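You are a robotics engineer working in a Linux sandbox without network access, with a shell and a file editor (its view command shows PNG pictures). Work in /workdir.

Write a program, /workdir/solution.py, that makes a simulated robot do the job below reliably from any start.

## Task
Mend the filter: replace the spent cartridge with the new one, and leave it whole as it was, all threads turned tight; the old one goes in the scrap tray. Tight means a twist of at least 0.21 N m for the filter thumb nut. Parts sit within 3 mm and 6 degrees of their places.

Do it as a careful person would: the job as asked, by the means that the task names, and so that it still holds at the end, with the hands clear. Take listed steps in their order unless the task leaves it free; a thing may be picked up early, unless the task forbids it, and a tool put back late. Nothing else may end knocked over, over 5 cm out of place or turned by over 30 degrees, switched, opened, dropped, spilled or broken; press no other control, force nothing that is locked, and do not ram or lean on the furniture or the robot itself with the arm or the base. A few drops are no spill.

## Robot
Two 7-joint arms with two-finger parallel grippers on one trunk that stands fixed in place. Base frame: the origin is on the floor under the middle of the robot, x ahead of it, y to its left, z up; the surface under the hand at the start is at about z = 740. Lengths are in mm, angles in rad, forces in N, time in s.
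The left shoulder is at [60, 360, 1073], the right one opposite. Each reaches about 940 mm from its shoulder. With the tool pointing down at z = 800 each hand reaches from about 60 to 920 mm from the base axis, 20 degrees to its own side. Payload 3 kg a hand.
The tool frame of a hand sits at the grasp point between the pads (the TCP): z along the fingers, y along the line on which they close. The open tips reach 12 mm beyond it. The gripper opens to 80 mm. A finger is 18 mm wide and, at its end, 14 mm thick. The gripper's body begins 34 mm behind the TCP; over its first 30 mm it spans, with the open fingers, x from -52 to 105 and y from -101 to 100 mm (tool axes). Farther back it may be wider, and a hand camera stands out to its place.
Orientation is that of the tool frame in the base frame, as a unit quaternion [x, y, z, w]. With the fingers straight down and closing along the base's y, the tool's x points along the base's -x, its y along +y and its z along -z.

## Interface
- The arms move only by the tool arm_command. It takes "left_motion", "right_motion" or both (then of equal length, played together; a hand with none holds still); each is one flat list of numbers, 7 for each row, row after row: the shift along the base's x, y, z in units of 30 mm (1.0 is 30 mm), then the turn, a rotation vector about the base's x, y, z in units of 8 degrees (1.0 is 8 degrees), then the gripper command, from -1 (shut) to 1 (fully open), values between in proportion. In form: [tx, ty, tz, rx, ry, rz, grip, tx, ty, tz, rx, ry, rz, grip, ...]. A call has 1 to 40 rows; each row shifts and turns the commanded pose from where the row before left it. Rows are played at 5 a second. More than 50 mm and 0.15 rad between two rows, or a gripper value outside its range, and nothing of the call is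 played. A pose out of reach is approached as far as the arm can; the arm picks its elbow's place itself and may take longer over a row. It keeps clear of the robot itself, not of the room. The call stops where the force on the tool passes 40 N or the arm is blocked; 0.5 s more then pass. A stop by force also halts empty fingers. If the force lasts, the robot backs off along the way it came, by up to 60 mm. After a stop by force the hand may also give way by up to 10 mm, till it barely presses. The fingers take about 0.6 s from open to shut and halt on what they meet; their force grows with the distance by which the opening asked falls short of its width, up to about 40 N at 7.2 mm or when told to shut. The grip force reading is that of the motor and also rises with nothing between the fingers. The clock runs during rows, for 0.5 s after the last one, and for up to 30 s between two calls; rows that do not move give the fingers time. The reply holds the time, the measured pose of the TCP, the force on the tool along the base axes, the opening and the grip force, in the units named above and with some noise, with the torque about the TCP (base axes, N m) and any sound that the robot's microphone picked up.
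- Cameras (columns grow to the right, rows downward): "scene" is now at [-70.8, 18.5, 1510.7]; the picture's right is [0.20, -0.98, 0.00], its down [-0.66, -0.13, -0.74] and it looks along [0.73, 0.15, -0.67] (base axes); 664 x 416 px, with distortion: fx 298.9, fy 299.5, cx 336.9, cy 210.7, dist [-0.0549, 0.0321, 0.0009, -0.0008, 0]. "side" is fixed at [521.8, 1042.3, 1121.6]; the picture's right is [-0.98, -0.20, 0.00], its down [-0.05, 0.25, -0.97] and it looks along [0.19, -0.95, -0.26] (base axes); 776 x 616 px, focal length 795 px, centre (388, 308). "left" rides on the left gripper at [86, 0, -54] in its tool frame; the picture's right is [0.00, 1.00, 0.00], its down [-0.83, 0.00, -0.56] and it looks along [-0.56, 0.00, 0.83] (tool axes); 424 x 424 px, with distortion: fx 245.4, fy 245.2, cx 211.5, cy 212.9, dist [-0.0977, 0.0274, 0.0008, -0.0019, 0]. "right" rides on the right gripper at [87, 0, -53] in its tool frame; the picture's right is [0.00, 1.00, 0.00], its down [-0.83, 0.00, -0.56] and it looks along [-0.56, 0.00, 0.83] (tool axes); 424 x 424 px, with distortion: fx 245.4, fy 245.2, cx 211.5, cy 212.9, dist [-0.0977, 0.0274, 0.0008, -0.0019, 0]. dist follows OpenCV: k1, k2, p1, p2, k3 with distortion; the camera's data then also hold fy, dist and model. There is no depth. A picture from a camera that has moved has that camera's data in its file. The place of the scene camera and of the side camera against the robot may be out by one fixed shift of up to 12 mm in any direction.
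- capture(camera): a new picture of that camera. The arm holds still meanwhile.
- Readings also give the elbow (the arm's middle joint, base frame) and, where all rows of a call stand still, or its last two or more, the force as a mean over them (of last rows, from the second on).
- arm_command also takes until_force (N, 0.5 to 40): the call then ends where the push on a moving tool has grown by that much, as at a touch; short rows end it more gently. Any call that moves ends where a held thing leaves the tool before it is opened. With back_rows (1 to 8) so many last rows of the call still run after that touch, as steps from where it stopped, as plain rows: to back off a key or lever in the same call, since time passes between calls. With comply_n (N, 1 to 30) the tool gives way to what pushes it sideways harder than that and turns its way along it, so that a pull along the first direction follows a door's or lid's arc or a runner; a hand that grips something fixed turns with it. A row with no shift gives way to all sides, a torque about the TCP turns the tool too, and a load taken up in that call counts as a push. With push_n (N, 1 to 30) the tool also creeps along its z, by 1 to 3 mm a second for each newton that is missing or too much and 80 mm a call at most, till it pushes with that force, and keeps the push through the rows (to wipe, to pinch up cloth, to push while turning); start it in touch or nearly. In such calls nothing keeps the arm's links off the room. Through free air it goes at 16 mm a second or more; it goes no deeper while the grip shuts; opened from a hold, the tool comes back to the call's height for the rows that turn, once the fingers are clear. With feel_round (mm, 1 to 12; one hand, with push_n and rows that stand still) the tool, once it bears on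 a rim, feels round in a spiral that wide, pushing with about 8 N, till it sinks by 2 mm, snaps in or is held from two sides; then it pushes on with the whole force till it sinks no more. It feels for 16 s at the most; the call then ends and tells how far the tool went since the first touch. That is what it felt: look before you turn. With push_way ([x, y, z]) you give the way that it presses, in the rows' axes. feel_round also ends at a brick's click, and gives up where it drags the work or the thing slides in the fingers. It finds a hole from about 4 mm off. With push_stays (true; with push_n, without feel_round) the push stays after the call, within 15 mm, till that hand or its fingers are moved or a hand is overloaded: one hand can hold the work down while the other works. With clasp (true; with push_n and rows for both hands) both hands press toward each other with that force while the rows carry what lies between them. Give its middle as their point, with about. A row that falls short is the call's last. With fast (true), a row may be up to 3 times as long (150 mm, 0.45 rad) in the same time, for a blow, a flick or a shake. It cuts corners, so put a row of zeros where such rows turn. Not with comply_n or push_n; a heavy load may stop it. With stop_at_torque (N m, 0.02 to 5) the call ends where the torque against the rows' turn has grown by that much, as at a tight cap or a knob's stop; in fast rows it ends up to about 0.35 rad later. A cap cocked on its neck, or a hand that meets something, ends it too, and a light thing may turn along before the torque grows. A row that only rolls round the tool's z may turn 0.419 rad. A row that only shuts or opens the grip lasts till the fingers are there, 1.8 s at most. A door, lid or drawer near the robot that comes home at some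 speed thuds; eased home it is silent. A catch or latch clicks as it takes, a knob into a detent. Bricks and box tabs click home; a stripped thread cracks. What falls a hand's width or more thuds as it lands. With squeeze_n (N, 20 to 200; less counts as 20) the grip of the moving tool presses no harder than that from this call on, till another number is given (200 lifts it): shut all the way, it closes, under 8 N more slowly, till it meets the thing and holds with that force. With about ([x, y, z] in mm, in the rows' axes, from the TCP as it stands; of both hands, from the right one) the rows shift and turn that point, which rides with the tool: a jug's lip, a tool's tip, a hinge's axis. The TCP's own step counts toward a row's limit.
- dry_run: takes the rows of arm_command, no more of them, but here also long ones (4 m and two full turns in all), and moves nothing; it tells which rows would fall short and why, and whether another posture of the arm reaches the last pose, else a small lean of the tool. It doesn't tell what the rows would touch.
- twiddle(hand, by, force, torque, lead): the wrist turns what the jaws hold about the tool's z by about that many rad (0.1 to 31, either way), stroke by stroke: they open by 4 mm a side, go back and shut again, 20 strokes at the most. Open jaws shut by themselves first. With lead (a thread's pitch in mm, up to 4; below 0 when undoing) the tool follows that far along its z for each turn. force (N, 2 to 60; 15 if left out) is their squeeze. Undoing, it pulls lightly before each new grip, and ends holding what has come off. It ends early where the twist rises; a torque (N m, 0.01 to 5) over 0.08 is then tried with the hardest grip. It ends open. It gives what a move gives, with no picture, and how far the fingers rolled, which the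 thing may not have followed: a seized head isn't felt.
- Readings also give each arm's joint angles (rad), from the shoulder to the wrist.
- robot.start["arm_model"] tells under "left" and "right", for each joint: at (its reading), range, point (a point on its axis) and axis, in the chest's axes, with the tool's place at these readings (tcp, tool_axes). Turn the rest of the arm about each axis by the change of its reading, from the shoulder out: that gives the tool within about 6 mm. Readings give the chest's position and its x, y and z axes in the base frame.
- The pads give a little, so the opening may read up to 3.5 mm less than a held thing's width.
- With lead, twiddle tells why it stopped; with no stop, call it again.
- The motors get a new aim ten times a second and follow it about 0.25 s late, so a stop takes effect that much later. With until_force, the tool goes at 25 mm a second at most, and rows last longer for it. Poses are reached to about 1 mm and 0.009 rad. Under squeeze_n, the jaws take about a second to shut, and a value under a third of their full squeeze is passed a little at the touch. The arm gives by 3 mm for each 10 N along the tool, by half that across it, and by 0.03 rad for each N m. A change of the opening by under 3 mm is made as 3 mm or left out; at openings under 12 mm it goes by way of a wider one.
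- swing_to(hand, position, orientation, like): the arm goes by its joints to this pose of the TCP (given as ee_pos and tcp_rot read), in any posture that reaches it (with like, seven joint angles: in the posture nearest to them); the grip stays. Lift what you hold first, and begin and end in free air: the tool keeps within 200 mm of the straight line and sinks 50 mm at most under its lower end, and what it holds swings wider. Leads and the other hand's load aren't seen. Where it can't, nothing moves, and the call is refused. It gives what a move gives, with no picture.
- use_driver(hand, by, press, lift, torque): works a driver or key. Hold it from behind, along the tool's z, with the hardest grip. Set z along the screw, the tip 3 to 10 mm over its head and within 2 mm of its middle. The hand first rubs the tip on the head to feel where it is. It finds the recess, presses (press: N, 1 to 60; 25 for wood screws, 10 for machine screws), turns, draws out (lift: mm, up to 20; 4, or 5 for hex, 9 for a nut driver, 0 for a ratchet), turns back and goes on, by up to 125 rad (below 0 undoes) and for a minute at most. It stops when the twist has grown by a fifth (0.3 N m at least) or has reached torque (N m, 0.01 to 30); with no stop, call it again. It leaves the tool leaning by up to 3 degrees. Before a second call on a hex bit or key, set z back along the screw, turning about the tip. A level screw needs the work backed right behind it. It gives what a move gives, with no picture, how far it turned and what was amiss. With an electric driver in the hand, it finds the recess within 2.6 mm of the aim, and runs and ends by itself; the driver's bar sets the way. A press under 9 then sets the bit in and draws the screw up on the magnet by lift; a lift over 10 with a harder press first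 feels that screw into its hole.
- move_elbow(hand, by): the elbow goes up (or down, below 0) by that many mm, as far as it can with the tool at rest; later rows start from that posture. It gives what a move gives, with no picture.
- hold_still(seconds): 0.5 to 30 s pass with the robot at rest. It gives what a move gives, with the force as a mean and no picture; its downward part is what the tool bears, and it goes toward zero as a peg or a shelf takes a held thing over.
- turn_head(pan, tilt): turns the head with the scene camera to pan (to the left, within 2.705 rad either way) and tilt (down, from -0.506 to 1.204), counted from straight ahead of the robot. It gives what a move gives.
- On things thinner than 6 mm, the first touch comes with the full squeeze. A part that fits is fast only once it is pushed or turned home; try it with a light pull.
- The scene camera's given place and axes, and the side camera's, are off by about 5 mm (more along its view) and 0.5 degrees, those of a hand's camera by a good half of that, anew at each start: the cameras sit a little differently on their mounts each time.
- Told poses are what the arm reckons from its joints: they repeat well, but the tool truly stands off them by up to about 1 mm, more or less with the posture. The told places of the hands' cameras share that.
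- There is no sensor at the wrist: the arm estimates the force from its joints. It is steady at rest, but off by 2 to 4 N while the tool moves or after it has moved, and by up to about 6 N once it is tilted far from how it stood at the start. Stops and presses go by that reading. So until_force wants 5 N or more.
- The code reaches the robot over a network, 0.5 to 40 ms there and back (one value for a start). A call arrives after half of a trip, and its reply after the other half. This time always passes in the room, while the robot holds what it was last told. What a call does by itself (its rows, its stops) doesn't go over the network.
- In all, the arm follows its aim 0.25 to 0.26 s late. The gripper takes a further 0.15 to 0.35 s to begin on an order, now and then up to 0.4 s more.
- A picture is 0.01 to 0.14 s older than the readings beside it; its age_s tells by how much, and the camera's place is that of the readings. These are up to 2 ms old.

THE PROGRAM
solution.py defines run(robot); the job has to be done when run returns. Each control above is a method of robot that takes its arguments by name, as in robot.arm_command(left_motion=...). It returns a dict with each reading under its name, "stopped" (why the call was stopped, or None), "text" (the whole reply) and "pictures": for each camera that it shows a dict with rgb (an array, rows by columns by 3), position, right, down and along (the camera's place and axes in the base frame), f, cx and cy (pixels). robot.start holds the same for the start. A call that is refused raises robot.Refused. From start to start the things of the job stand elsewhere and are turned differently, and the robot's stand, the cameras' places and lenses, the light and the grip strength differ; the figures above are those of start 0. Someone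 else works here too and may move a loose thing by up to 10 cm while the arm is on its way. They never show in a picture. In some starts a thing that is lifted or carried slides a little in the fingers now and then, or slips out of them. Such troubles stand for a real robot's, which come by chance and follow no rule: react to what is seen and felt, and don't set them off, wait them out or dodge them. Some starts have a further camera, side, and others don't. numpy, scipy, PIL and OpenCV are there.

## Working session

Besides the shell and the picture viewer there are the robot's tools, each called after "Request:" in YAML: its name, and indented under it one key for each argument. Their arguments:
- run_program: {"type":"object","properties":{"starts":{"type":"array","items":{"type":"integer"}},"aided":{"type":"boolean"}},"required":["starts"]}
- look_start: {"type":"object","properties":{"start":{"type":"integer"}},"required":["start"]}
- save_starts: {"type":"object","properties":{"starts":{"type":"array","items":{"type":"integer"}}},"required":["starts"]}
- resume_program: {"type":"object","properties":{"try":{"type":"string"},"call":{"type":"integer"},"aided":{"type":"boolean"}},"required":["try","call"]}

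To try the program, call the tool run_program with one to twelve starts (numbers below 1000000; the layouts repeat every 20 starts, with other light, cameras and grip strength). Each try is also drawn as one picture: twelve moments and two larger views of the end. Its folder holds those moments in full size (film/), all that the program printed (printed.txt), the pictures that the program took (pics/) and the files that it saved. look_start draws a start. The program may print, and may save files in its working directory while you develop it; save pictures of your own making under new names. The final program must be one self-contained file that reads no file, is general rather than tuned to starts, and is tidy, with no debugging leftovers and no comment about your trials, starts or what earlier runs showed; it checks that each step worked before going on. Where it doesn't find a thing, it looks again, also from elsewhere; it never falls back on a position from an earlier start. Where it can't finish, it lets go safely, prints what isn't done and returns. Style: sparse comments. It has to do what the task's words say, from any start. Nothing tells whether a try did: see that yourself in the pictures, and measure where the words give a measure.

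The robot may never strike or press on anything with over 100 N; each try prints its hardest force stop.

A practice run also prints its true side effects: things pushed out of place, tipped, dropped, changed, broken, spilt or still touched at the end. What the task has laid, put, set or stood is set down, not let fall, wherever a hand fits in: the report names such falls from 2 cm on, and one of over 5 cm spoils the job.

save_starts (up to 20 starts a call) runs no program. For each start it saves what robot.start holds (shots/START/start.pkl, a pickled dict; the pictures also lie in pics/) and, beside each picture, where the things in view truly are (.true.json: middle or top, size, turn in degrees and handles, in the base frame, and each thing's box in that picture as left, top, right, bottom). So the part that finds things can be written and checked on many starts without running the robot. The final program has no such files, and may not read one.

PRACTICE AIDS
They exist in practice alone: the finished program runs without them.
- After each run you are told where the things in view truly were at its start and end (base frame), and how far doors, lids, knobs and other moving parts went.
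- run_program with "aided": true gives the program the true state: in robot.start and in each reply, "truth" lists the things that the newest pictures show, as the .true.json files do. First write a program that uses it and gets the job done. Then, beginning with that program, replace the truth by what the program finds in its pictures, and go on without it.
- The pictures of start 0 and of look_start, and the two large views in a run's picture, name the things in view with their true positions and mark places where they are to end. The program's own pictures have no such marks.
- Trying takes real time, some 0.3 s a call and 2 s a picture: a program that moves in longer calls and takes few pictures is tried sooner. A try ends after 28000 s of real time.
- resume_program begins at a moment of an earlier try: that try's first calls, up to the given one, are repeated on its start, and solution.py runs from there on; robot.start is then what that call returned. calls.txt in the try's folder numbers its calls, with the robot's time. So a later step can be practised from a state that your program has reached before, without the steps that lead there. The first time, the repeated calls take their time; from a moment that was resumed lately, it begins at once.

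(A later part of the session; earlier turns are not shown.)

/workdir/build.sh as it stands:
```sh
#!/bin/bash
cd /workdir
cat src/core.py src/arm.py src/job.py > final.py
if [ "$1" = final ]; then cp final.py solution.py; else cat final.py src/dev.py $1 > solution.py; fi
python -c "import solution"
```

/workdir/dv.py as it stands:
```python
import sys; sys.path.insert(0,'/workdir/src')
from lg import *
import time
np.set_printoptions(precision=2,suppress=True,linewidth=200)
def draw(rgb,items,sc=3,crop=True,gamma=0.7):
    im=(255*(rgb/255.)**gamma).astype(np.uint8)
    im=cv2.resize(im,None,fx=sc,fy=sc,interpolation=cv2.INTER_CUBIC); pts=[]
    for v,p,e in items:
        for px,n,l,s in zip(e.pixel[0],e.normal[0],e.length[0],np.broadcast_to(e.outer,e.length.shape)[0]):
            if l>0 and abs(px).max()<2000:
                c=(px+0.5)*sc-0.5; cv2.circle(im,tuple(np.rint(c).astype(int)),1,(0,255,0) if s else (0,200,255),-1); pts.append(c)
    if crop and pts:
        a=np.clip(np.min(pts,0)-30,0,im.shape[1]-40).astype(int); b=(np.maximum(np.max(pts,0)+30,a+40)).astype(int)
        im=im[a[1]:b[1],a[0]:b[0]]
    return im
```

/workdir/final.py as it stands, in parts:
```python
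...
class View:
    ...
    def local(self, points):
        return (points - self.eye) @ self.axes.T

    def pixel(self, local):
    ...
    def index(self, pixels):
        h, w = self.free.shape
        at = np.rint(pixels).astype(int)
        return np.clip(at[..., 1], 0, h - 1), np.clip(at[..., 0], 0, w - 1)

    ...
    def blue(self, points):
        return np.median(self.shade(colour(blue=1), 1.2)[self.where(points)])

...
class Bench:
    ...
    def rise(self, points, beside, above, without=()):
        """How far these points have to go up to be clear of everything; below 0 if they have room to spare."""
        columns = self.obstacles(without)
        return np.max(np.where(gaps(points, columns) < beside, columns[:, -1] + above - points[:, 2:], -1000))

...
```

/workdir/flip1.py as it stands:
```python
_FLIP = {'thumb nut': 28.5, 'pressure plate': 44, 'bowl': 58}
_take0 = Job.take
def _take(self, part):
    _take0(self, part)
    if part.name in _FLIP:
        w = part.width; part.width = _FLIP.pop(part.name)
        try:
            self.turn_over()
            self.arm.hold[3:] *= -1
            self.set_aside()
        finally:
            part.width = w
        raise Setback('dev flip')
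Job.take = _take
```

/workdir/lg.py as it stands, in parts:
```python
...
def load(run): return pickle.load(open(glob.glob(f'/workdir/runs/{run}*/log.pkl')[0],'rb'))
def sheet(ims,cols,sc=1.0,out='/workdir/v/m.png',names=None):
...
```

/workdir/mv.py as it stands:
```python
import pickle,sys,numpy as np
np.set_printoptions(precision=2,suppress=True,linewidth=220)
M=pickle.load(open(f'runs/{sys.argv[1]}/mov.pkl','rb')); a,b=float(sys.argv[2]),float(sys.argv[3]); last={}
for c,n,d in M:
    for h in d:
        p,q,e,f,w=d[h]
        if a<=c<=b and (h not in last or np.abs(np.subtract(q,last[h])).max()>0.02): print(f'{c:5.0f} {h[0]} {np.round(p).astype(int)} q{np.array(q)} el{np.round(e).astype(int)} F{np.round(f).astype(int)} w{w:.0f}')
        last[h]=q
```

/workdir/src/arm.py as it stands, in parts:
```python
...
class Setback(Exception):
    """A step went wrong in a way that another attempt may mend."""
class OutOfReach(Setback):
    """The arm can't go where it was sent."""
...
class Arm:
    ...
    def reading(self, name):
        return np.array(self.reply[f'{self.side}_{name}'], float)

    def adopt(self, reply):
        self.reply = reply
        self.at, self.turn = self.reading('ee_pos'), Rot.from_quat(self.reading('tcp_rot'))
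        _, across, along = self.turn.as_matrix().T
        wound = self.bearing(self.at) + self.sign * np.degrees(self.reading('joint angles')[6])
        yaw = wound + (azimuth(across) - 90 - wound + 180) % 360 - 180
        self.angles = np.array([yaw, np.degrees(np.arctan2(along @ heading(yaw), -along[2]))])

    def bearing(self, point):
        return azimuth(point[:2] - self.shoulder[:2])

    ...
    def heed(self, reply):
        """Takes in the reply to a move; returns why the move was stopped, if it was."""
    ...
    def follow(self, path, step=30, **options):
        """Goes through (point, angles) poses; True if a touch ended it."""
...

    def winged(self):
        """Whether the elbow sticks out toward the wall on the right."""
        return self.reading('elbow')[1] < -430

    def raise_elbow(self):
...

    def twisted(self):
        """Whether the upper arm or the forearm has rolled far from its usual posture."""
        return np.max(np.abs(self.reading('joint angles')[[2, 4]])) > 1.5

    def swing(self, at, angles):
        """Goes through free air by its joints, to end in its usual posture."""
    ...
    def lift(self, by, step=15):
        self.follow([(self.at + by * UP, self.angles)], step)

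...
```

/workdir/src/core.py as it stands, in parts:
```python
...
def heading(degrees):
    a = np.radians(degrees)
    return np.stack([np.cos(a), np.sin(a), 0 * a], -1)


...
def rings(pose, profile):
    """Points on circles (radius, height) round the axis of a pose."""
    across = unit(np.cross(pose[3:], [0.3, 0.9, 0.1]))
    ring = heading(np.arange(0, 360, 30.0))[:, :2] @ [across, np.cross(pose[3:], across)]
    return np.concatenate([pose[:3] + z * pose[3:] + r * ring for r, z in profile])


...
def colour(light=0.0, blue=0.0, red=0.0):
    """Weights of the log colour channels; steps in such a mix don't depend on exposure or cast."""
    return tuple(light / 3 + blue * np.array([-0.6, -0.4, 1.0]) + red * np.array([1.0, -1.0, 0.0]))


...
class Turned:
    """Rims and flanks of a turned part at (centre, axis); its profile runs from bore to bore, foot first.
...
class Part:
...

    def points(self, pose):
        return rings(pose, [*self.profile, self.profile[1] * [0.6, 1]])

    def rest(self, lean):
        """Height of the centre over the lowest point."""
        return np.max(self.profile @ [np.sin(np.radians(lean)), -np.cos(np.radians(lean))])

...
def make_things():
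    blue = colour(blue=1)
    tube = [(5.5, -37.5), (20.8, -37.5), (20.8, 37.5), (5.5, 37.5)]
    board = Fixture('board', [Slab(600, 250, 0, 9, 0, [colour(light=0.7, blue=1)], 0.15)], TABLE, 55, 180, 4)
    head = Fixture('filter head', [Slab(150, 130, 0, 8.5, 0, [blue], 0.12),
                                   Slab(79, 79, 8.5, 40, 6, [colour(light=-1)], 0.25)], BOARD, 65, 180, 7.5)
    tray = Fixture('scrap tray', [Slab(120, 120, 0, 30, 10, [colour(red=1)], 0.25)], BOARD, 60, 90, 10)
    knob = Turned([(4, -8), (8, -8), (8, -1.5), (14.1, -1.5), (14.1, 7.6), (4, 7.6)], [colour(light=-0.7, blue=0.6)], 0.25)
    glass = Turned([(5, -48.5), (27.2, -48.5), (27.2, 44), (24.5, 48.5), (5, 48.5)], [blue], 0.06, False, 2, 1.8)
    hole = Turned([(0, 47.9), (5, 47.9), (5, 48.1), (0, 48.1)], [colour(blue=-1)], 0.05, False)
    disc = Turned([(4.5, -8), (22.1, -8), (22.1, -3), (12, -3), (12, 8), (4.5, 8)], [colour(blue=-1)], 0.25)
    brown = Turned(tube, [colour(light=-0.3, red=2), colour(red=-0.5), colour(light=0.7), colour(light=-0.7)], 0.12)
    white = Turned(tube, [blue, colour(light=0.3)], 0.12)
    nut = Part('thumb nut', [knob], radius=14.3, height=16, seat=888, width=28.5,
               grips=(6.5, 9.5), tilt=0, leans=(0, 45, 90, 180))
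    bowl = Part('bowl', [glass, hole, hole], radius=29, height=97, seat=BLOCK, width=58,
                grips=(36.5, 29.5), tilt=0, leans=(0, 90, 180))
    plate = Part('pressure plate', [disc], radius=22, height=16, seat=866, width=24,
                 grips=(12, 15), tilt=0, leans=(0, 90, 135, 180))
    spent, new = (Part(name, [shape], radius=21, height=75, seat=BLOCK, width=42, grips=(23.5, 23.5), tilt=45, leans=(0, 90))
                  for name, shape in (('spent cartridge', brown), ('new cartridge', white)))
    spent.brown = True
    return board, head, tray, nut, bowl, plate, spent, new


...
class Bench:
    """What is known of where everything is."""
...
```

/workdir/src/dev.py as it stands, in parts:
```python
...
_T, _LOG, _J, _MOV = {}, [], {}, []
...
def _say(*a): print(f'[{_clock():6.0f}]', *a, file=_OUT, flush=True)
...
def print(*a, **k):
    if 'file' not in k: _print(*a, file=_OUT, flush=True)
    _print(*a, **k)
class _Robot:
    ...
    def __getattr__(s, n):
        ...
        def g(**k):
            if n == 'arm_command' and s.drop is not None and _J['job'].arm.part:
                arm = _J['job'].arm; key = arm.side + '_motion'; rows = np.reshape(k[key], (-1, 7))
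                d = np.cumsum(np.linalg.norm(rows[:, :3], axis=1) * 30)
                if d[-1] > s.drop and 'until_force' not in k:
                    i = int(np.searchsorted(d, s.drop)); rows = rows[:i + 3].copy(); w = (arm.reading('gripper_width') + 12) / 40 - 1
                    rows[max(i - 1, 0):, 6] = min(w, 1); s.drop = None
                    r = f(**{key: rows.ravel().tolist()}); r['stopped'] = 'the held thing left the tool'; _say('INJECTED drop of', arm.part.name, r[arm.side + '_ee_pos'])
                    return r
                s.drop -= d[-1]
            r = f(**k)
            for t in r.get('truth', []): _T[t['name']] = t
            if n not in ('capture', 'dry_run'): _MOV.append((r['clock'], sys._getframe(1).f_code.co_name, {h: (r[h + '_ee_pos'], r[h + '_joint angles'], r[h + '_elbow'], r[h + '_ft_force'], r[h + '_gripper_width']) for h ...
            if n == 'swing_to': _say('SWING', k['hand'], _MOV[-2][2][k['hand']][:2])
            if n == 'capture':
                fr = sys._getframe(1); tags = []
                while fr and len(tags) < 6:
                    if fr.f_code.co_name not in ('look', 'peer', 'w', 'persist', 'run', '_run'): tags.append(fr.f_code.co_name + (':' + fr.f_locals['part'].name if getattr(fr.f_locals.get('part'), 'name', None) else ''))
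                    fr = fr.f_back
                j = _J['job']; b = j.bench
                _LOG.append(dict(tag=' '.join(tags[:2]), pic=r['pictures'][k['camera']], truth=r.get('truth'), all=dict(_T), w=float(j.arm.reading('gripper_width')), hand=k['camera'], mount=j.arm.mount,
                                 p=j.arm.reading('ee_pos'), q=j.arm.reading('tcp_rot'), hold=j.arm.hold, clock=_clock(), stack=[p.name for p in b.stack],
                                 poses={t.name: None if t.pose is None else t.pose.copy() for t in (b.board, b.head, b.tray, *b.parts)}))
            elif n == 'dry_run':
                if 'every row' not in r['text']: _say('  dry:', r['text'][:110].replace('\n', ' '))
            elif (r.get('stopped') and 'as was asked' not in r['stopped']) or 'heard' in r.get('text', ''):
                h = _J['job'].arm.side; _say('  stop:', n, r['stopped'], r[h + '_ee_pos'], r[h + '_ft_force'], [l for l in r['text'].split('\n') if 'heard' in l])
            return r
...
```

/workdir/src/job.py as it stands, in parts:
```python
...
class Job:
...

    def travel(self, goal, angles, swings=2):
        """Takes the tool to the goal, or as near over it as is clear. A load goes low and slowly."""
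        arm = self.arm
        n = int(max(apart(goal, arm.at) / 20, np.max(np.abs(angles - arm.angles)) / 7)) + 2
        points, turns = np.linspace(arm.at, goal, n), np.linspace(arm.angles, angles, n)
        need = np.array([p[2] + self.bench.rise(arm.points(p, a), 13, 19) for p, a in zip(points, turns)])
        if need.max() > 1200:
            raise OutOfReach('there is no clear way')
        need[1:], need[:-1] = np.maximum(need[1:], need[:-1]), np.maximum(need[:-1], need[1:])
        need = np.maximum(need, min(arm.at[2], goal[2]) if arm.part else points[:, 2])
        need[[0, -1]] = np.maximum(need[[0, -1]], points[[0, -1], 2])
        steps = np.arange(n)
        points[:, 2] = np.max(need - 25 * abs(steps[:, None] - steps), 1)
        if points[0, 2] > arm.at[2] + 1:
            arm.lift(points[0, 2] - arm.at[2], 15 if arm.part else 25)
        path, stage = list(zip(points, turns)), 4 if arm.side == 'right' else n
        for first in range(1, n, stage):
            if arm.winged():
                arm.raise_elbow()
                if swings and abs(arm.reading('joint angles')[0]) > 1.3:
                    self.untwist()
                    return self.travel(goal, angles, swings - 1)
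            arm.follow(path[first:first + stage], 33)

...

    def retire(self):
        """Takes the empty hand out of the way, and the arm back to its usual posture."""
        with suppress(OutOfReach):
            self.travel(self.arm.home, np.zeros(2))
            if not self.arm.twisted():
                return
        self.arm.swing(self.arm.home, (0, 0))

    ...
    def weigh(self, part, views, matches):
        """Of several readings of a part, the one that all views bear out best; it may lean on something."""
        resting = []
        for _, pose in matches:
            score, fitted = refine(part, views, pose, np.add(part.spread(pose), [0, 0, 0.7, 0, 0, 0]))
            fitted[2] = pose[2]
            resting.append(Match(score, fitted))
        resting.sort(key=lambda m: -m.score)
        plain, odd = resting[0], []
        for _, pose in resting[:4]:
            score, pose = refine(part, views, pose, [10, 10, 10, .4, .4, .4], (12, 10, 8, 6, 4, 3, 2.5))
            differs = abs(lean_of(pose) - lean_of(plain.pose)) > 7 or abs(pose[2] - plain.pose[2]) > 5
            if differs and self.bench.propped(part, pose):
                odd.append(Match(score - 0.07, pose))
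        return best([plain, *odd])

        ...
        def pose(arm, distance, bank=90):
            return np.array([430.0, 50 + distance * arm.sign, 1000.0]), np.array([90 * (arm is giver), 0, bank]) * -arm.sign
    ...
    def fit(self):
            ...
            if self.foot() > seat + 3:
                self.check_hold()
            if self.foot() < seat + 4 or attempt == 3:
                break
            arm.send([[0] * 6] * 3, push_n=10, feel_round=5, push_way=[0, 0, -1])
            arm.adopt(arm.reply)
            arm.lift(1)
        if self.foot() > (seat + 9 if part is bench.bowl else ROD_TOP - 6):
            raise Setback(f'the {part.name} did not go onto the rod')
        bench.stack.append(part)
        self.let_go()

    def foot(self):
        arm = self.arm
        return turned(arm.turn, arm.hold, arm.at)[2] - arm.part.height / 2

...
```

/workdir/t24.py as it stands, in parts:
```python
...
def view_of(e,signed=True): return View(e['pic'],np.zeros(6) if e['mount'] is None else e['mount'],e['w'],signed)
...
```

```bash
cd /workdir && python - <<'E'
s=open('src/core.py').read()
s=s.replace("""    knob = Turned([(4, -8), (8, -8), (8, -1.5), (14.1, -1.5), (14.1, 7.6), (4, 7.6)], [colour(light=-0.7, blue=0.6)], 0.25)""",
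"""    knob = Turned([(4, -8), (8, -8), (8, -5.5), (14.1, -2), (14.1, 7.6), (4, 7.6)], [colour(light=-0.7, blue=0.6)], 0.25)""")
s=s.replace("""    def points(self, pose):
        return rings(pose, [*self.profile""","""    def boss_up(self, pose):
        \"\"\"Whether the part stands on its wide end; the rims of the narrow one then show only faintly.\"\"\"
        taper = self.profile[1, 0] - self.profile[-2, 0]
        return abs(taper) > 5 and np.sign(taper) * pose[5] > 0.99

    def points(self, pose):
        return rings(pose, [*self.profile""")
open('src/core.py','w').write(s)
s=open('src/job.py').read()
s=s.replace("resting.sort(key=lambda m: -m.score)","resting.sort(key=lambda m: -m.score - 0.07 * part.boss_up(m.pose))")
s=s.replace("""            raise Setback(f'the {part.name} did not go onto the rod')
""","""            raise Setback(f'the {part.name} did not go onto the rod')
        if part is bench.nut and self.foot() < part.seat - part.height / 2 + 2:
            raise Setback('the thumb nut slid past the thread')
""")
open('src/job.py','w').write(s)
s=open('src/arm.py').read()
s=s.replace("""        return self.reading('elbow')[1] < -430
""","""        elbow = self.reading('elbow')
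        aside = (elbow - self.shoulder) @ heading(self.bearing(self.at) - 90)
        return self.side == 'right' and (elbow[1] < -430 or aside > 70 and self.bearing(self.at) > 20)
""")
open('src/arm.py','w').write(s)
E
python - <<'E'
import sys; sys.path.insert(0,'/workdir/src')
from core import *
B=Bench(); p=B.nut
print([(l,round(p.rest(l),2)) for l in range(0,181,5)])
E
./build.sh flip1.py
```

```text
[(0, np.float64(8.0)), (5, np.float64(8.68)), (10, np.float64(9.29)), (15, np.float64(9.83)), (20, np.float64(10.29)), (25, np.float64(10.68)), (30, np.float64(10.98)), (35, np.float64(11.21)), (40, np.float64(11.34)), (45, np.float64(11.53)), (50, np.float64(12.24)), (55, np.float64(12.86)), (60, np.float64(13.38)), (65, np.float64(13.81)), (70, np.float64(14.12)), (75, np.float64(14.33)), (80, np.float64(14.43)), (85, np.float64(14.42)), (90, np.float64(14.3)), (95, np.float64(14.91)), (100, np.float64(15.4)), (105, np.float64(15.78)), (110, np.float64(16.04)), (115, np.float64(16.17)), (120, np.float64(16.18)), (125, np.float64(16.07)), (130, np.float64(15.84)), (135, np.float64(15.49)), (140, np.float64(15.01)), (145, np.float64(14.43)), (150, np.float64(13.73)), (155, np.float64(12.93)), (160, np.float64(12.03)), (165, np.float64(11.04)), (170, np.float64(9.97)), (175, np.float64(8.82)), (180, np.float64(7.6))]
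```

Request:
run_program:
  starts: [17]
  aided: true

```text
start 17: the program ran to its end; ended at 1418 s after 644 calls; force stops 0; side effects: none; picture: runs/026_start17/film.png
truly, at the start (base frame, mm): filter head middle [722.0, 124.0, 828.0], turned -92.0 degrees; new cartridge middle [557.0, -37.0, 786.0], turned 43.0 degrees; pressure plate middle [722.0, 124.0, 874.0], turned -92.0 degrees; filter bowl middle [722.0, 124.0, 840.0], turned -92.0 degrees; filter thumb nut middle [722.0, 124.0, 896.0], turned -92.0 degrees; spent cartridge middle [722.0, 124.0, 828.0], turned -92.0 degrees; scrap top [649.0, 311.0, 753.0], turned -93.0 degrees; scrap tray middle [649.0, 311.0, 764.0], turned -93.0 degrees
truly, at the end (base frame, mm): filter head middle [722.0, 121.0, 828.0], turned -92.0 degrees; new cartridge middle [723.0, 121.0, 828.0], turned 58.0 degrees; pressure plate middle [723.0, 120.0, 874.0], turned 89.0 degrees; filter bowl middle [723.0, 121.0, 840.0], turned 94.0 degrees; filter thumb nut middle [722.0, 121.0, 896.0], turned 84.0 degrees; spent cartridge middle [653.0, 306.0, 790.0], turned -106.0 degrees; scrap top [650.0, 308.0, 753.0], turned -93.0 degrees
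Setback: dev flip
Setback: dev flip
Setback: dev flip
Setback: the pressure plate has moved
Setback: the left arm fell short
The filter has its new cartridge and is tight; the spent one is in the scrap tray.
cpu 86 pics 123
```

```bash
cd /workdir; cut -c1-170 runs/026_start17/dev.txt | grep -v "weigh\|height_on_rod\|check_hold\|placing\|SWING" | sed -n 5,110p
```

```text
[   287] lower   above 7.3 z 753.9 F [-2.8  1.5  1. ]
Setback: dev flip
[   310] calibrate right [-3.1  1.9  0.6] [0.15, -0.49, 0.29] filter head [722.1 123.6 749. ] lean 90 az 89 err [  0.1  -0.4 -79. ] true tilt 0
[   317] examine #20 True thumb nut [404.8   4.6 747.6] lean 180 az 0 err [-1.2 -0.4 -0.4] true tilt 180
[   317] choose_grasp   right [404.8   4.6 754.1] [0. 0.] open 55
[   362] turn_over left [ 0.3  0.   6.3 -0.   0.  -1. ]
[   397] lower   above 8.1 z 754.4 F [-0.5  1.8  2.1]
[   419] lower   above 8.8 z 900.8 F [-2.3  0.3  2.4]
[   422] examine_rod #25 True bowl [722.3 123.3 839.5] lean 0 az 0 err [-0.7 -0.7 -0.5] true tilt 0 head [722.3 123.3]
[   422] choose_grasp   left [722.3 123.3 876. ] [0. 0.] open 80
[   467] turn_over right [ 0.1  0.  36.3 -0.   0.   1. ]
[   479] lower   above 8.6 z 825.4 F [-2.  -0.2  0.6]
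Setback: dev flip
[   496] examine #29 True bowl [502.7 136.5 788.5] lean 180 az 0 err [-0.3  0.5 -0.5] true tilt 179
[   496] choose_grasp   right [502.7 136.5 825. ] [0. 0.] open 80
[   542] turn_over left [-0.2  0.  37.   0.   0.  -1. ]
[   550] lower   above 8.7 z 826.2 F [-2.5  1.2  1.2]
[   562] examine_rod #34 True pressure plate [722.5 123.9 874. ] lean 0 az 0 err [ 0.5 -0.1  0. ] true tilt 0 head [722.5 123.9]
[   562] choose_grasp   left [722.5 123.9 886. ] [0. 0.] open 50
[   607] turn_over right [ 0.1 -0.  11.5 -0.   0.   1. ]
[   616] lower   above 8.2 z 759.7 F [-0.8  1.1  1.5]
Setback: dev flip
[   633] examine #38 True pressure plate [405.2   4.5 748. ] lean 180 az 0 err [-1.8  0.5  0. ] true tilt 180
[   633] choose_grasp   right [405.2   4.5 760. ] [0. 0.] open 70
Setback: the pressure plate has moved
[   656] examine #43 True pressure plate [361.6 -81.1 748. ] lean 180 az 0 err [-1.4  0.9  0. ] true tilt 180
[   656] choose_grasp   right [361.6 -81.1 760. ] [0. 0.] open 70
[   701] turn_over left [ 0.1  0.  11.7 -0.   0.  -1. ]
[   709] lower   above 8.5 z 760.2 F [-1.2  1.4  2.2]
[   722] examine_rod #48 True spent cartridge [722.2 123.7 828.5] lean 0 az 0 err [ 0.2 -0.3  0.5] true tilt 0 head [722.2 123.7]
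[   722] choose_grasp   left [722.2 123.7 856.4] [-15.  45.] open 68
[   729]   dry: left hand would fall short: row 2 (row 2: joint 6 at its end (1 is at the shoulder); short by 51.0 mm and 0.0 
[   729]   dry: left hand would fall short: row 2 (row 2: joint 6 at its end (1 is at the shoulder); short by 36.0 mm and 0.0 
[   735]   dry: left hand would fall short: row 1, 2 (row 1: joint 6 at its end (1 is at the shoulder); short by 60.0 mm and 0
[   735]   dry: left hand would fall short: row 2 (row 2: joint 6 at its end (1 is at the shoulder); short by 29.0 mm and 0.0 
[   735]   dry: left hand would fall short: row 1, 2, 3 (row 1: joint 6 at its end (1 is at the shoulder); short by 26.0 mm an
[   744] lower   above 8.4 z 818.7 F [0.3 1.8 2.2]
[   760] examine #54 True spent cartridge [653.2 308.8 790.5] lean 0 az 0 err [ 1.2 -1.2  0.5] true tilt 0
[   771] examine #57 True new cartridge [556.2 -36.9 786.5] lean 0 az 0 err [-0.8  0.1  0.5] true tilt 0
[   771] choose_grasp   left [556.2 -36.9 810. ] [-30.  45.] open 68
Setback: the left arm fell short
[   789] lower   above 8.0 z 801.1 F [0.8 2.3 1.5]
[   807] examine #62 True new cartridge [492.6 -91.  777.5] lean 0 az 0 err [-0.4  0.   0.5] true tilt 0
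[   807] choose_grasp   left [492.6 -91.  801. ] [-30.  45.] open 68
[   826] lower   above 126.9 z 967.1 F [-1.1  2.5  2.6]
[   851] lower   above 11.8 z 852.0 F [0.8 2.8 2.4]
[   876] examine_rod #71 True new cartridge [722.3 124.  828.5] lean 0 az 0 err [ 0.3 -1.   0.5] true tilt 0 head [722.3 124. ]
[   886] examine #74 True pressure plate [440.2  62.  748. ] lean 0 az 0 err [ 0.2 -1.   0. ] true tilt 0
[   886] choose_grasp   left [440.2  62.  760. ] [0. 0.] open 50
[   911] lower   above 11.4 z 884.7 F [0.2 0.5 0.3]
[   922] examine_rod #81 True pressure plate [722.8 123.1 874. ] lean 0 az 0 err [0.8 0.1 0. ] true tilt 0 head [722.8 123.1]
[   933] examine #84 True bowl [496.7 209.6 769. ] lean 90 az 98 err [ 0.7 -1.4  0. ] true tilt 90
[   933] choose_grasp   left [495.4 218.4 769. ] [-81.8   0. ] open 80
[   952] lower   above 7.5 z 768.4 F [-1.3  1.3  2.1]
[   968] examine #89 True bowl [502.5 122.2 769. ] lean 90 az 174 err [-1.5 -0.8  1. ] true tilt 90
[   968] choose_grasp   left [472.5 125.6 769. ] [-186.5  -50. ] open 80
[   994] lower   above 11.8 z 822.8 F [-0.8  1.8  2.7]
[  1017] examine #94 True bowl [503.8 131.9 788.5] lean 180 az 0 err [-0.2 -2.1 -0.5] true tilt 178
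[  1017] choose_grasp   left [503.8 131.9 825. ] [0. 0.] open 80
[  1060] turn_over right [-0.1 -0.  36.3 -0.  -0.  -1. ]
[  1071] lower   above 8.0 z 824.8 F [-0.8  0.4  1.8]
[  1096] examine #99 True bowl [503.6 134.8 788.5] lean 0 az 0 err [ 0.6 -1.2 -0.5] true tilt 0
[  1096] choose_grasp   left [503.6 134.8 825. ] [0. 0.] open 80
[  1123] lower   above 11.9 z 875.8 F [0.6 1.2 2.1]
[  1144] lower   above 9.0 z 901.0 F [0.8 0.6 0.5]
[  1146] examine_rod #106 True bowl [722.4 123.9 839.5] lean 0 az 0 err [-0.6 -0.1 -0.5] true tilt 0 head [722.4 123.9]
[  1157] examine #109 True thumb nut [419.8 273.7 748. ] lean 0 az 0 err [-0.2 -0.3  0. ] true tilt 0
[  1157] choose_grasp   left [419.8 273.7 754.5] [0. 0.] open 54
[  1176] lower   above 21.5 z 920.0 F [-1.5  0.9  2.8]
[  1198] lower   above 12.3 z 910.8 F [-0.4  0.6  2.2]
[  1209] examine_rod #117 True thumb nut [722.8 120.8 903. ] lean 0 az 0 err [ 0.8 -0.2 -1. ] true tilt 0 head [722.8 120.8]
[  1342]   stop: twiddle the twist at the wrist rose to the torque asked for [722.7, 120.3, 901.5] [-1.6, 1.8, 3.0] []
[  1386] examine_rod #120 True thumb nut [722.8 120.6 896. ] lean 0 az 0 err [ 0.8 -0.4  0. ] true tilt 0 head [722.8 120.6]
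[  1403] pull_tight True [0.14, 0.01, 0.06, -0.02, 0.04, 0.09, 0.09, 0.07, 0.18, 0.43, 0.29, 0.35, 0.48, 0.39]
[  1414] examine #123 True spent cartridge [654.1 305.9 790.5] lean 0 az 0 err [ 1.1 -0.1  0.5] true tilt 0
The filter has its new cartridge and is tight; the spent one is in the scrap tray.
cpu 86 pics 123
```

```bash
cd /workdir && python mv.py 026_start17 760 783 | cut -c1-140; cat > t37.py <<'E'
from t24 import *
import glob
ims=[];names=[]
for f in sorted(glob.glob('runs/0[12]*/log.pkl')):
    run=f.split('/')[1]
    try: L=load(run)
    except Exception: continue
    for i,(a,b,c) in enumerate(zip(L,L[1:],L[2:]+[None])):
        if all(e.get('tag','').startswith('examine:bowl') for e in (a,b)) and (c is None or not c['tag'].startswith('examine:bowl')) and 'filter bowl' in b.get('all',{}) and 'mount' in b:
            t=b['all']['filter bowl']
            if 60<t['tilt']<120 and c is not None and c['poses']['bowl'] is not None:
                p=c['poses']['bowl']; top, foot = (rings(p, [(r, z) for r in (9, 12, 16, 19)]) for z in (46, -46))
                print(run,i,t,p,[round(float(view_of(e).blue(top)-view_of(e).blue(foot)),3) for e in (a,b)])
                for e in (a,b):
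                    v=view_of(e); im=cv2.resize((255*(e['pic']['rgb']/255.)**0.8).astype(np.uint8),None,fx=1.5,fy=1.5)
                    for q in v.pixel(v.local(top))[36:]: cv2.circle(im,tuple(np.rint(q*1.5).astype(int)),1,(255,0,0),-1)
                    m=(v.pixel(v.local(p[:3]))*1.5).astype(int); x0,y0=np.clip(m-150,0,336); ims.append(im[y0:y0+300,x0:x0+300]); names.append(f'{run} {i}')
sheet(ims,6,0.85,names=names)
E
python t37.py
```

```text
  760 l [619 308 860] q[-0.74  0.54  0.83  2.15 -0.62  0.71  0.51] el[ 257  457 1315] F[-1 -1  3] w80
  764 l [ 473  116 1108] q[-0.65 -0.51  1.04  2.21  0.46  1.24  0.17] el[  10  232 1369] F[-1  2  1] w80
  769 l [581 -36 948] q[-1.68 -0.7   2.16  1.74  0.66  1.07  0.25] el[ 154  129 1284] F[-1  1  3] w80
  771 l [523 -37 873] q[-1.58 -0.7   2.22  1.95  0.74  0.87  0.25] el[ 128  118 1282] F[ 0 -1  2] w80
  774 l [556 -37 859] q[-2.11 -0.61  2.82  2.28  0.09 -0.48  0.22] el[ 209  163 1286] F[1 2 2] w68
  776 l [556 -37 810] q[-1.97 -0.81  2.61  2.22 -0.17 -0.57  0.58] el[ 206  121 1240] F[1 2 2] w68
  779 l [556 -37 829] q[-1.96 -0.75  2.6   2.24 -0.18 -0.54  0.58] el[ 201  129 1256] F[1 1 0] w40
  780 l [562  17 830] q[-2.21 -0.65  2.85  2.34  0.07 -0.58  0.23] el[ 231  171 1277] F[-1  2  2] w40
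  782 l [493 -90 820] q[-1.71 -0.78  2.55  2.27  0.04 -0.5   0.57] el[ 143   97 1248] F[-1  3  1] w40
016_start15 19 {'name': 'filter bowl', 'centre': [432.0, 11.0, 769.0], 'size': [58.0, 58.0, 97.0], 'yaw': 167.0, 'tilt': 90, 'foot_top_z': [739.0, 799.0]} [431.61  11.78 769.     0.22   0.97   0.  ] [0.001, -0.026]
016_start15 24 {'name': 'filter bowl', 'centre': [432.0, 11.0, 769.0], 'size': [58.0, 58.0, 97.0], 'yaw': 167.0, 'tilt': 90, 'foot_top_z': [739.0, 799.0]} [432.02  11.41 769.    -0.22  -0.97   0.  ] [-0.011, 0.018]
016_start15 29 {'name': 'filter bowl', 'centre': [455.0, -118.0, 769.0], 'size': [58.0, 58.0, 97.0], 'yaw': -90.0, 'tilt': 90, 'foot_top_z': [728.0, 810.0]} [ 454.79 -116.19  769.      1.     -0.02    0.  ] [0.001, 0.061]
022_start18 70 {'name': 'filter bowl', 'centre': [468.0, -145.0, 769.0], 'size': [58.0, 58.0, 97.0], 'yaw': -177.0, 'tilt': 90, 'foot_top_z': [740.0, 798.0]} [ 469.55 -143.51  769.     -0.03    1.      0.  ] [0.049, 0.026]
026_start17 82 {'name': 'filter bowl', 'centre': [496.0, 211.0, 769.0], 'size': [58.0, 58.0, 97.0], 'yaw': 8.0, 'tilt': 90, 'foot_top_z': [736.0, 802.0]} [496.67 209.61 769.    -0.14   0.99  -0.  ] [-0.006, 0.128]
026_start17 87 {'name': 'filter bowl', 'centre': [504.0, 123.0, 768.0], 'size': [58.0, 58.0, 97.0], 'yaw': -90.0, 'tilt': 90, 'foot_top_z': [734.0, 803.0]} [502.54 122.15 769.    -0.99   0.11   0.  ] [0.034, -0.029]
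```

View /workdir/v/m.png

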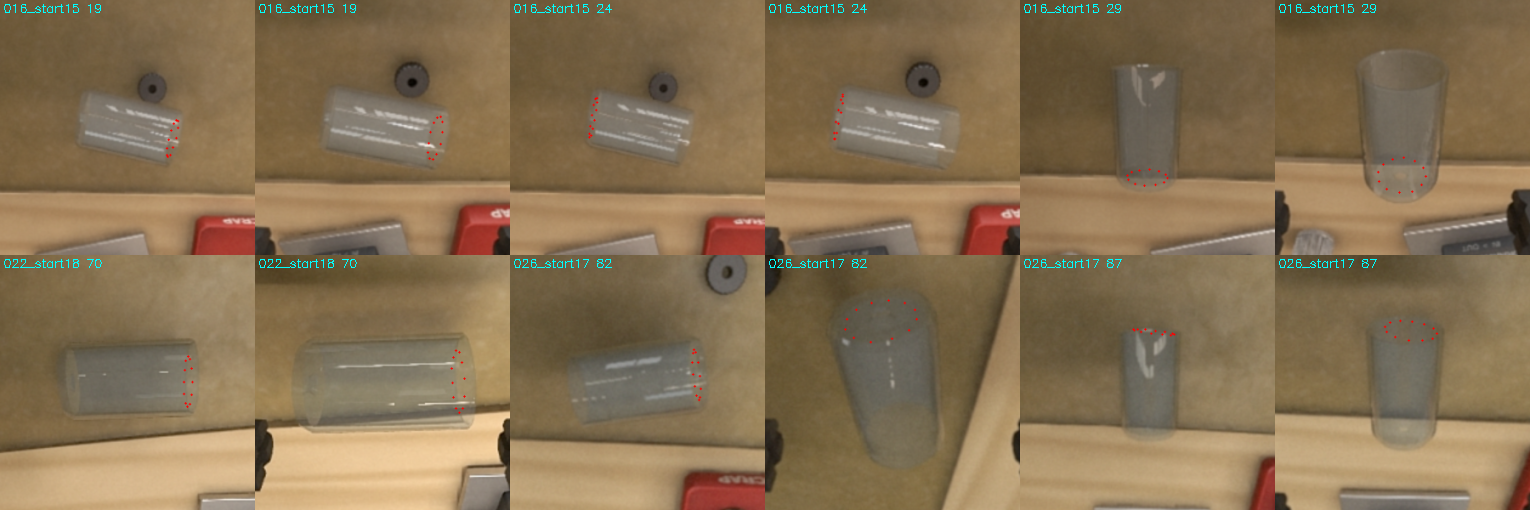

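```bash
cd /workdir && python - <<'E'
s=open('src/job.py').read()
s=s.replace("def travel(self, goal, angles, swings=2):","def travel(self, goal, angles, retries=2):")
a=s.index("        path, stage = list(zip(points, turns))"); b=s.index("    def retire(self):")
s=s[:a]+'''        try:
            arm.cruise(list(zip(points, turns))[1:], retries > 0)
        except OutOfReach:
            if not retries:
                raise
            self.untwist()
            self.travel(goal, angles, retries - 1)

    def untwist(self):
        """Rises into free air and brings the arm back to its usual posture there."""
        arm = self.arm
        with suppress(OutOfReach):
            arm.lift(max(self.bench.rise(arm.points(arm.at, arm.angles), 150, 70), 0), 25)
            arm.swing(arm.at, arm.angles)

'''+s[b:]
open('src/job.py','w').write(s)
s=open('src/arm.py').read()
a=s.index("    def winged(self):"); b=s.index("    def twisted(self):")
s=s[:a]+'''    def cruise(self, path, wary):
        """Follows a long path with the elbow up; the right one has a wall beside it and is watched all the way."""
        stage = 4 if self.side == 'right' else len(path)
        for first in range(0, len(path), stage):
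            elbow = self.reading('elbow')
            aside = (elbow - self.shoulder) @ heading(self.bearing(self.at) - 90)
            winged = self.side == 'right' and (elbow[1] < -430 or aside > 70 and self.bearing(self.at) > 20)
            if winged or abs(aside) > 70 and not (first or self.part):
                with suppress(self.robot.Refused):
                    self.heed(self.robot.move_elbow(hand=self.side, by=200))
                    self.adopt(self.reply)
            if wary and winged and abs(self.reading('joint angles')[0]) > 1.3:
                raise OutOfReach('the shoulder is turning over')
            self.follow(path[first:first + stage], 33)

'''+s[b:]
open('src/arm.py','w').write(s)
s=open('src/dev.py').read()
s=s.replace("            if n == 'swing_to':","            if n == 'move_elbow': _say('ELBOW', k['hand'], np.round(_MOV[-2][2][k['hand']][2]), np.round(_MOV[-1][2][k['hand']][2]))\n            if n == 'swing_to':")
open('src/dev.py','w').write(s)
E
./build.sh
```

```text
(no output)
```

Request:
run_program:
  starts: [19,2,3,4]
  aided: true

```text
start 19: the program ran to its end; ended at 903 s after 521 calls; force stops 0; side effects: none; picture: runs/027_start19/film.png
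truly, at the start (base frame, mm): filter head middle [670.0, 65.0, 828.0], turned -73.0 degrees; new cartridge middle [646.0, -103.0, 786.0], turned 42.0 degrees; pressure plate middle [670.0, 65.0, 874.0], turned -73.0 degrees; filter bowl middle [670.0, 65.0, 840.0], turned -73.0 degrees; filter thumb nut middle [670.0, 65.0, 896.0], turned -73.0 degrees; spent cartridge middle [670.0, 65.0, 828.0], turned -73.0 degrees; scrap top [596.0, 236.0, 753.0], turned -86.0 degrees; scrap tray middle [596.0, 236.0, 764.0], turned -86.0 degrees
truly, at the end (base frame, mm): filter head middle [670.0, 65.0, 828.0], turned -73.0 degrees; new cartridge middle [252.0, -623.0, 760.0], turned -97.0 degrees; pressure plate middle [486.0, -124.0, 748.0], turned -76.0 degrees; filter bowl middle [417.0, 21.0, 789.0], turned -72.0 degrees; filter thumb nut middle [437.0, 173.0, 748.0], turned -15.0 degrees; spent cartridge middle [605.0, 236.0, 790.0], turned -43.0 degrees; scrap top [596.0, 236.0, 753.0], turned -86.0 degrees
Setback: the pressure plate slipped out
Setback: stopped in row 10 (left hand): the arm was blocked (forearm on something outside); the commanded pose is now the measured one
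Setback: stopped in row 9 (left hand): the arm was blocked (forearm on something outside); the commanded pose is now the measured one
Setback: stopped in row 10 (left hand): the arm was blocked (forearm on something outside); the commanded pose is now the measured one
Setback: the new cartridge slipped out
Setback: there was no room to take the pressure plate
Setback: the pressure plate could not be passed on
Stopped, because the new cartridge was not found. Not done: fit the new cartridge; fit the pressure plate; fit the bowl; screw the thumb nut tight; see that the spent cartridge is still in the tray
cpu 81 pics 123

start 2: the program ran to its end; ended at 964 s after 417 calls; force stops 0; side effects: none; picture: runs/027_start2/film.png
truly, at the start (base frame, mm): filter head middle [622.0, 20.0, 828.0], turned -98.0 degrees; new cartridge middle [596.0, -178.0, 786.0], turned -169.0 degrees; pressure plate middle [622.0, 20.0, 874.0], turned -98.0 degrees; filter bowl middle [622.0, 20.0, 840.0], turned -98.0 degrees; filter thumb nut middle [622.0, 20.0, 896.0], turned -98.0 degrees; spent cartridge middle [622.0, 20.0, 828.0], turned -98.0 degrees; scrap top [590.0, 231.0, 753.0], turned -91.0 degrees; scrap tray middle [590.0, 231.0, 764.0], turned -91.0 degrees; filter parts board middle [627.0, 30.0, 744.0], turned -91.0 degrees
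truly, at the end (base frame, mm): filter head middle [622.0, 20.0, 828.0], turned -98.0 degrees; new cartridge middle [623.0, 20.0, 828.0], turned -151.0 degrees; pressure plate middle [622.0, 20.0, 874.0], turned -102.0 degrees; filter bowl middle [623.0, 20.0, 840.0], turned -101.0 degrees; filter thumb nut middle [622.0, 20.0, 896.0], turned 89.0 degrees; spent cartridge middle [595.0, 232.0, 790.0], turned -69.0 degrees; scrap top [590.0, 230.0, 753.0], turned -91.0 degrees
Setback: the thumb nut has moved
The filter has its new cartridge and is tight; the spent one is in the scrap tray.
cpu 53 pics 98

start 3: the program ran to its end; ended at 863 s after 356 calls; force stops 0; side effects: none; picture: runs/027_start3/film.png
truly, at the start (base frame, mm): filter head middle [638.0, 53.0, 828.0], turned -97.0 degrees; new cartridge middle [558.0, -112.0, 786.0], turned -78.0 degrees; pressure plate middle [638.0, 53.0, 874.0], turned -97.0 degrees; filter bowl middle [638.0, 53.0, 840.0], turned -97.0 degrees; filter thumb nut middle [638.0, 53.0, 896.0], turned -97.0 degrees; spent cartridge middle [638.0, 53.0, 828.0], turned -97.0 degrees; scrap top [644.0, 245.0, 753.0], turned -93.0 degrees; scrap tray middle [644.0, 245.0, 764.0], turned -93.0 degrees; filter parts board middle [675.0, 43.0, 744.0], turned -93.0 degrees
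truly, at the end (base frame, mm): filter head middle [638.0, 54.0, 828.0], turned -97.0 degrees; new cartridge middle [638.0, 55.0, 828.0], turned -63.0 degrees; pressure plate middle [638.0, 54.0, 874.0], turned -97.0 degrees; filter bowl middle [638.0, 53.0, 840.0], turned -101.0 degrees; filter thumb nut middle [638.0, 54.0, 896.0], turned 85.0 degrees; spent cartridge middle [642.0, 246.0, 790.0], turned -66.0 degrees; scrap top [644.0, 245.0, 753.0], turned -93.0 degrees
Setback: the bowl slipped out
Setback: the bowl slipped out
Setback: the bowl slipped out
The filter has its new cartridge and is tight; the spent one is in the scrap tray.
cpu 34 pics 88

start 4: the program ran to its end; ended at 789 s after 310 calls; force stops 0; side effects: none; picture: runs/027_start4/film.png
truly, at the start (base frame, mm): filter head middle [640.0, 125.0, 828.0], turned -76.0 degrees; new cartridge middle [645.0, -73.0, 786.0], turned 135.0 degrees; pressure plate middle [640.0, 125.0, 874.0], turned -76.0 degrees; filter bowl middle [640.0, 125.0, 840.0], turned -76.0 degrees; filter thumb nut middle [640.0, 125.0, 896.0], turned -76.0 degrees; spent cartridge middle [640.0, 125.0, 828.0], turned -76.0 degrees; scrap top [595.0, 292.0, 753.0], turned -87.0 degrees; scrap tray middle [595.0, 292.0, 764.0], turned -87.0 degrees; filter parts board middle [645.0, 94.0, 744.0], turned -87.0 degrees
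truly, at the end (base frame, mm): filter head middle [640.0, 124.0, 828.0], turned -76.0 degrees; new cartridge middle [641.0, 124.0, 828.0], turned 150.0 degrees; pressure plate middle [641.0, 124.0, 874.0], turned -75.0 degrees; filter bowl middle [641.0, 125.0, 840.0], turned -76.0 degrees; filter thumb nut middle [640.0, 124.0, 896.0], turned -66.0 degrees; spent cartridge middle [596.0, 291.0, 790.0], turned -31.0 degrees; scrap top [596.0, 292.0, 753.0], turned -87.0 degrees
The filter has its new cartridge and is tight; the spent one is in the scrap tray.
cpu 26 pics 75
```

```bash
cd /workdir; cut -c1-200 runs/027_start19/dev.txt | grep -v "weigh\|height_on_rod" | sed -n 4,130p
```

```text
[   231] placing   [435.9 172.9 754.5] [ 0.  -0.2]
[   242] lower   above 5.8 z 752.3 F [-0.4  0.  -0.2]
[   266] lower   above 8.5 z 900.5 F [ 0.6 -0.3  0.1]
[   268] examine_rod #14 True bowl [669.7  65.4 839.5] lean 0 az 0 err [-0.3  0.4 -0.5] true tilt 0 head [669.7  65.4]
[   268] choose_grasp   left [669.7  65.4 876. ] [0. 0.] open 80
[   275] placing   [476.6  10.3 824.8] [ 0. -0.]
[   287] lower   above 8.0 z 824.8 F [0.  0.3 0.1]
[   299] examine_rod #18 True pressure plate [669.9  65.4 874. ] lean 0 az 0 err [-0.1  0.4  0. ] true tilt 0 head [669.9  65.4]
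[   299] choose_grasp   left [669.9  65.4 886. ] [0. 0.] open 50
[   304] placing   [ 487.6 -154.4  760.2] [0.  0.1]
[   306]   stop: arm_command stopped in row 14 (left hand): the held thing left the tool; the commanded pose is now the measured one [501.6, -136.6, 796.4] [-0.9, 1.0, -0.1] []
Setback: the pressure plate slipped out
[   323] examine #22 True pressure plate [ 522.1 -112.1  754.1] lean 15 az -179 err [-0.9 -0.1  0.1] true tilt 17
[   323] choose_grasp   left none
[   329] examine #24 True new cartridge [ 645.  -103.2  786.5] lean 0 az 0 err [-1.  -0.2  0.5] true tilt 0
[   329] choose_grasp   left [ 645.  -103.2  810. ] [-30.  45.] open 68
[   329] choose_grasp   left [ 645.  -103.2  810. ] [-30.  45.] open 68
[   331]   stop: arm_command stopped in row 10 (left hand): the arm was blocked (forearm on something outside); the commanded pose is now the measured one [648.5, -105.9, 828.5] [0.9, 0.0, -0.9] []
Setback: stopped in row 10 (left hand): the arm was blocked (forearm on something outside); the commanded pose is now the measured one
[   348] examine #28 True pressure plate [ 522.2 -112.   754.7] lean 15 az 179 err [-0.8  0.   0.7] true tilt 17
[   348] choose_grasp   left none
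[   353] examine #30 True new cartridge [ 644.9 -103.3  786.5] lean 0 az 0 err [-1.1 -0.3  0.5] true tilt 0
[   353] choose_grasp   left [ 644.9 -103.3  810. ] [-30.  45.] open 68
[   353] choose_grasp   left [ 644.9 -103.3  810. ] [-30.  45.] open 68
[   356]   stop: arm_command stopped in row 9 (left hand): the arm was blocked (forearm on something outside); the commanded pose is now the measured one [648.4, -106.1, 831.9] [0.8, 0.0, -0.8] []
Setback: stopped in row 9 (left hand): the arm was blocked (forearm on something outside); the commanded pose is now the measured one
[   372] examine #34 True pressure plate [ 521.9 -112.1  754.5] lean 15 az -177 err [-1.1 -0.1  0.5] true tilt 17
[   372] choose_grasp   left none
[   378] examine #36 True new cartridge [ 644.9 -103.6  786.5] lean 0 az 0 err [-1.1 -0.6  0.5] true tilt 0
[   378] choose_grasp   left [ 644.9 -103.6  810. ] [-30.  45.] open 68
[   378] choose_grasp   left [ 644.9 -103.6  810. ] [-30.  45.] open 68
[   380]   stop: arm_command stopped in row 10 (left hand): the arm was blocked (forearm on something outside); the commanded pose is now the measured one [647.7, -106.3, 823.0] [0.7, -0.1, -1.1] []
Setback: stopped in row 10 (left hand): the arm was blocked (forearm on something outside); the commanded pose is now the measured one
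[   398] examine #40 True pressure plate [ 522. -112.  755.] lean 15 az 179 err [-1.  0.  1.] true tilt 17
[   398] choose_grasp   left none
[   403] examine #42 True new cartridge [ 645.2 -103.4  786.5] lean 0 az 0 err [-0.8 -0.4  0.5] true tilt 0
[   403] choose_grasp   left [ 645.2 -103.4  810. ] [-30.  45.] open 68
[   403] choose_grasp   left [ 645.2 -103.4  810. ] [-30.  45.] open 68
[   410] placing   [ 464.6 -261.3  801. ] [-30.   44.9]
[   411]   stop: arm_command stopped in row 6 (left hand): the held thing left the tool; the commanded pose is now the measured one [568.9, -169.9, 834.5] [1.8, 0.1, -1.5] []
Setback: the new cartridge slipped out
[   417] ELBOW left [ 149.  146. 1303.] [ 164.  159. 1308.]
[   428] examine #47 True pressure plate [ 518.2 -107.1  753.2] lean 13 az -176 err [-0.8 -0.1  0.2] true tilt 15
[   428] choose_grasp   left none
[   434] examine #49 True bowl [485.    4.5 788.5] lean 0 az 0 err [-1.   0.5 -0.5] true tilt 0
[   434] choose_grasp   left [485.    4.5 825. ] [0. 0.] open 80
[   434] choose_grasp   left [485.    4.5 825. ] [0. 0.] open 80
[   441] placing   [415.9  21.3 824.6] [ 0.  -0.1]
[   449] lower   above 9.0 z 825.6 F [-0.2  0.9 -0.1]
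Setback: there was no room to take the pressure plate
[   463] examine #54 True pressure plate [ 518.7 -107.3  748. ] lean 180 az 0 err [-0.3 -0.3 -5. ] true tilt 15
[   463] choose_grasp   left [ 518.7 -107.3  760. ] [0. 0.] open 70
[   475] SWING left ([430.9, 270.5, 999.1], [0.735, -0.466, -0.506, 2.688, -0.29, 0.888, -1.103])
[   480] SWING right ([430.0, -169.9, 999.9], [0.298, -0.302, 0.176, 2.592, 0.073, 0.848, 0.417])
[   508] ELBOW right [-112. -437. 1340.] [-111. -437. 1340.]
Setback: the pressure plate could not be passed on
[   509] placing   [ 485.6 -124.4  759.9] [0. 0.]
[   532] lower   above 9.3 z 761.2 F [-0.8 -0.7  0.9]
[   545] examine #59 True pressure plate [ 485.7 -123.9  748. ] lean 0 az 0 err [-0.3  0.1  0. ] true tilt 0
[   555] examine_rod #62 True spent cartridge [669.9  65.5 828.5] lean 0 az 0 err [-0.1  0.5  0.5] true tilt 0 head [669.9  65.5]
[   555] choose_grasp   left [669.9  65.5 856.4] [-15.  45.] open 68
[   561]   dry: left hand would fall short: row 1, 2 (row 1: joint 6 at its end (1 is at the shoulder); short by 46.0 mm and 0
[   561]   dry: left hand would fall short: row 2 (row 2: joint 6 at its end (1 is at the shoulder); short by 52.0 mm and 0.0 
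[   561]   dry: left hand would fall short: row 2 (row 2: joint 6 at its end (1 is at the shoulder); short by 30.0 mm and 0.0 
[   561] placing   [604.2 236.1 818.4] [15.  44.9]
[   574] lower   above 8.2 z 818.6 F [ 0.1 -1.   1.4]
[   578] ELBOW left [ 187.  133. 1271.] [ 220.  183. 1296.]
[   583] ELBOW left [  -3.  201. 1351.] [  39.  274. 1387.]
[   589] ELBOW left [ 237.  430. 1339.] [ 224.  377. 1355.]
[   592] examine #67 True spent cartridge [604.8 235.8 790.5] lean 0 az 0 err [-0.2 -0.2  0.5] true tilt 0
[   592] ELBOW left [ 232.  410. 1346.] [ 228.  389. 1351.]
[   597] SWING left ([330.0, 341.2, 1149.4], [2.311, 1.19, -2.574, 2.608, 0.527, 1.651, -0.559])
[   617] examine_rod #71 False new cartridge: none head [670.   65.4]
[   628] examine #73 False new cartridge: none
[   644] examine #77 False new cartridge: none
[   651] SWING left ([382.7, -210.6, 1028.1], [0.67, 0.398, 0.449, 1.681, -0.187, 1.112, 1.171])
[   660] ELBOW right [-139. -441. 1319.] [-139. -441. 1319.]
[   674] ELBOW right [ -83. -430. 1358.] [ -83. -430. 1358.]
[   676] ELBOW left [-108.  524. 1300.] [-146.  387. 1325.]
[   688] examine #82 False new cartridge: none
[   692] examine #84 False new cartridge: none
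[   698] ELBOW right [-137. -441. 1320.] [-137. -441. 1320.]
[   726] calibrate right [-3.2 -4.1 -0.8] [0.35, -0.09, -0.04] filter head [669.9  66.6 749. ] lean 90 az 107 err [ -0.1   1.6 -79. ] true tilt 0
[   748] examine #98 False new cartridge: none
[   788] examine #106 False new cartridge: none
[   798] SWING right ([369.9, 200.1, 1025.5], [1.059, 0.314, 0.007, 1.766, -0.005, 1.059, 0.302])
[   807] ELBOW right [   3. -447. 1383.] [   3. -447. 1383.]
[   810] ELBOW right [ -34. -474. 1364.] [ -46. -442. 1371.]
[   811] ELBOW right [ -64. -448. 1362.] [ -74. -405. 1368.]
[   833] examine #112 False new cartridge: none
[   850] examine #116 False new cartridge: none
[   878] examine #120 False new cartridge: none
[   892] examine #122 False new cartridge: none
Stopped, because the new cartridge was not found. Not done: fit the new cartridge; fit the pressure plate; fit the bowl; screw the thumb nut tight; see that the spent cartridge is still in the tray
cpu 81 pics 123
```

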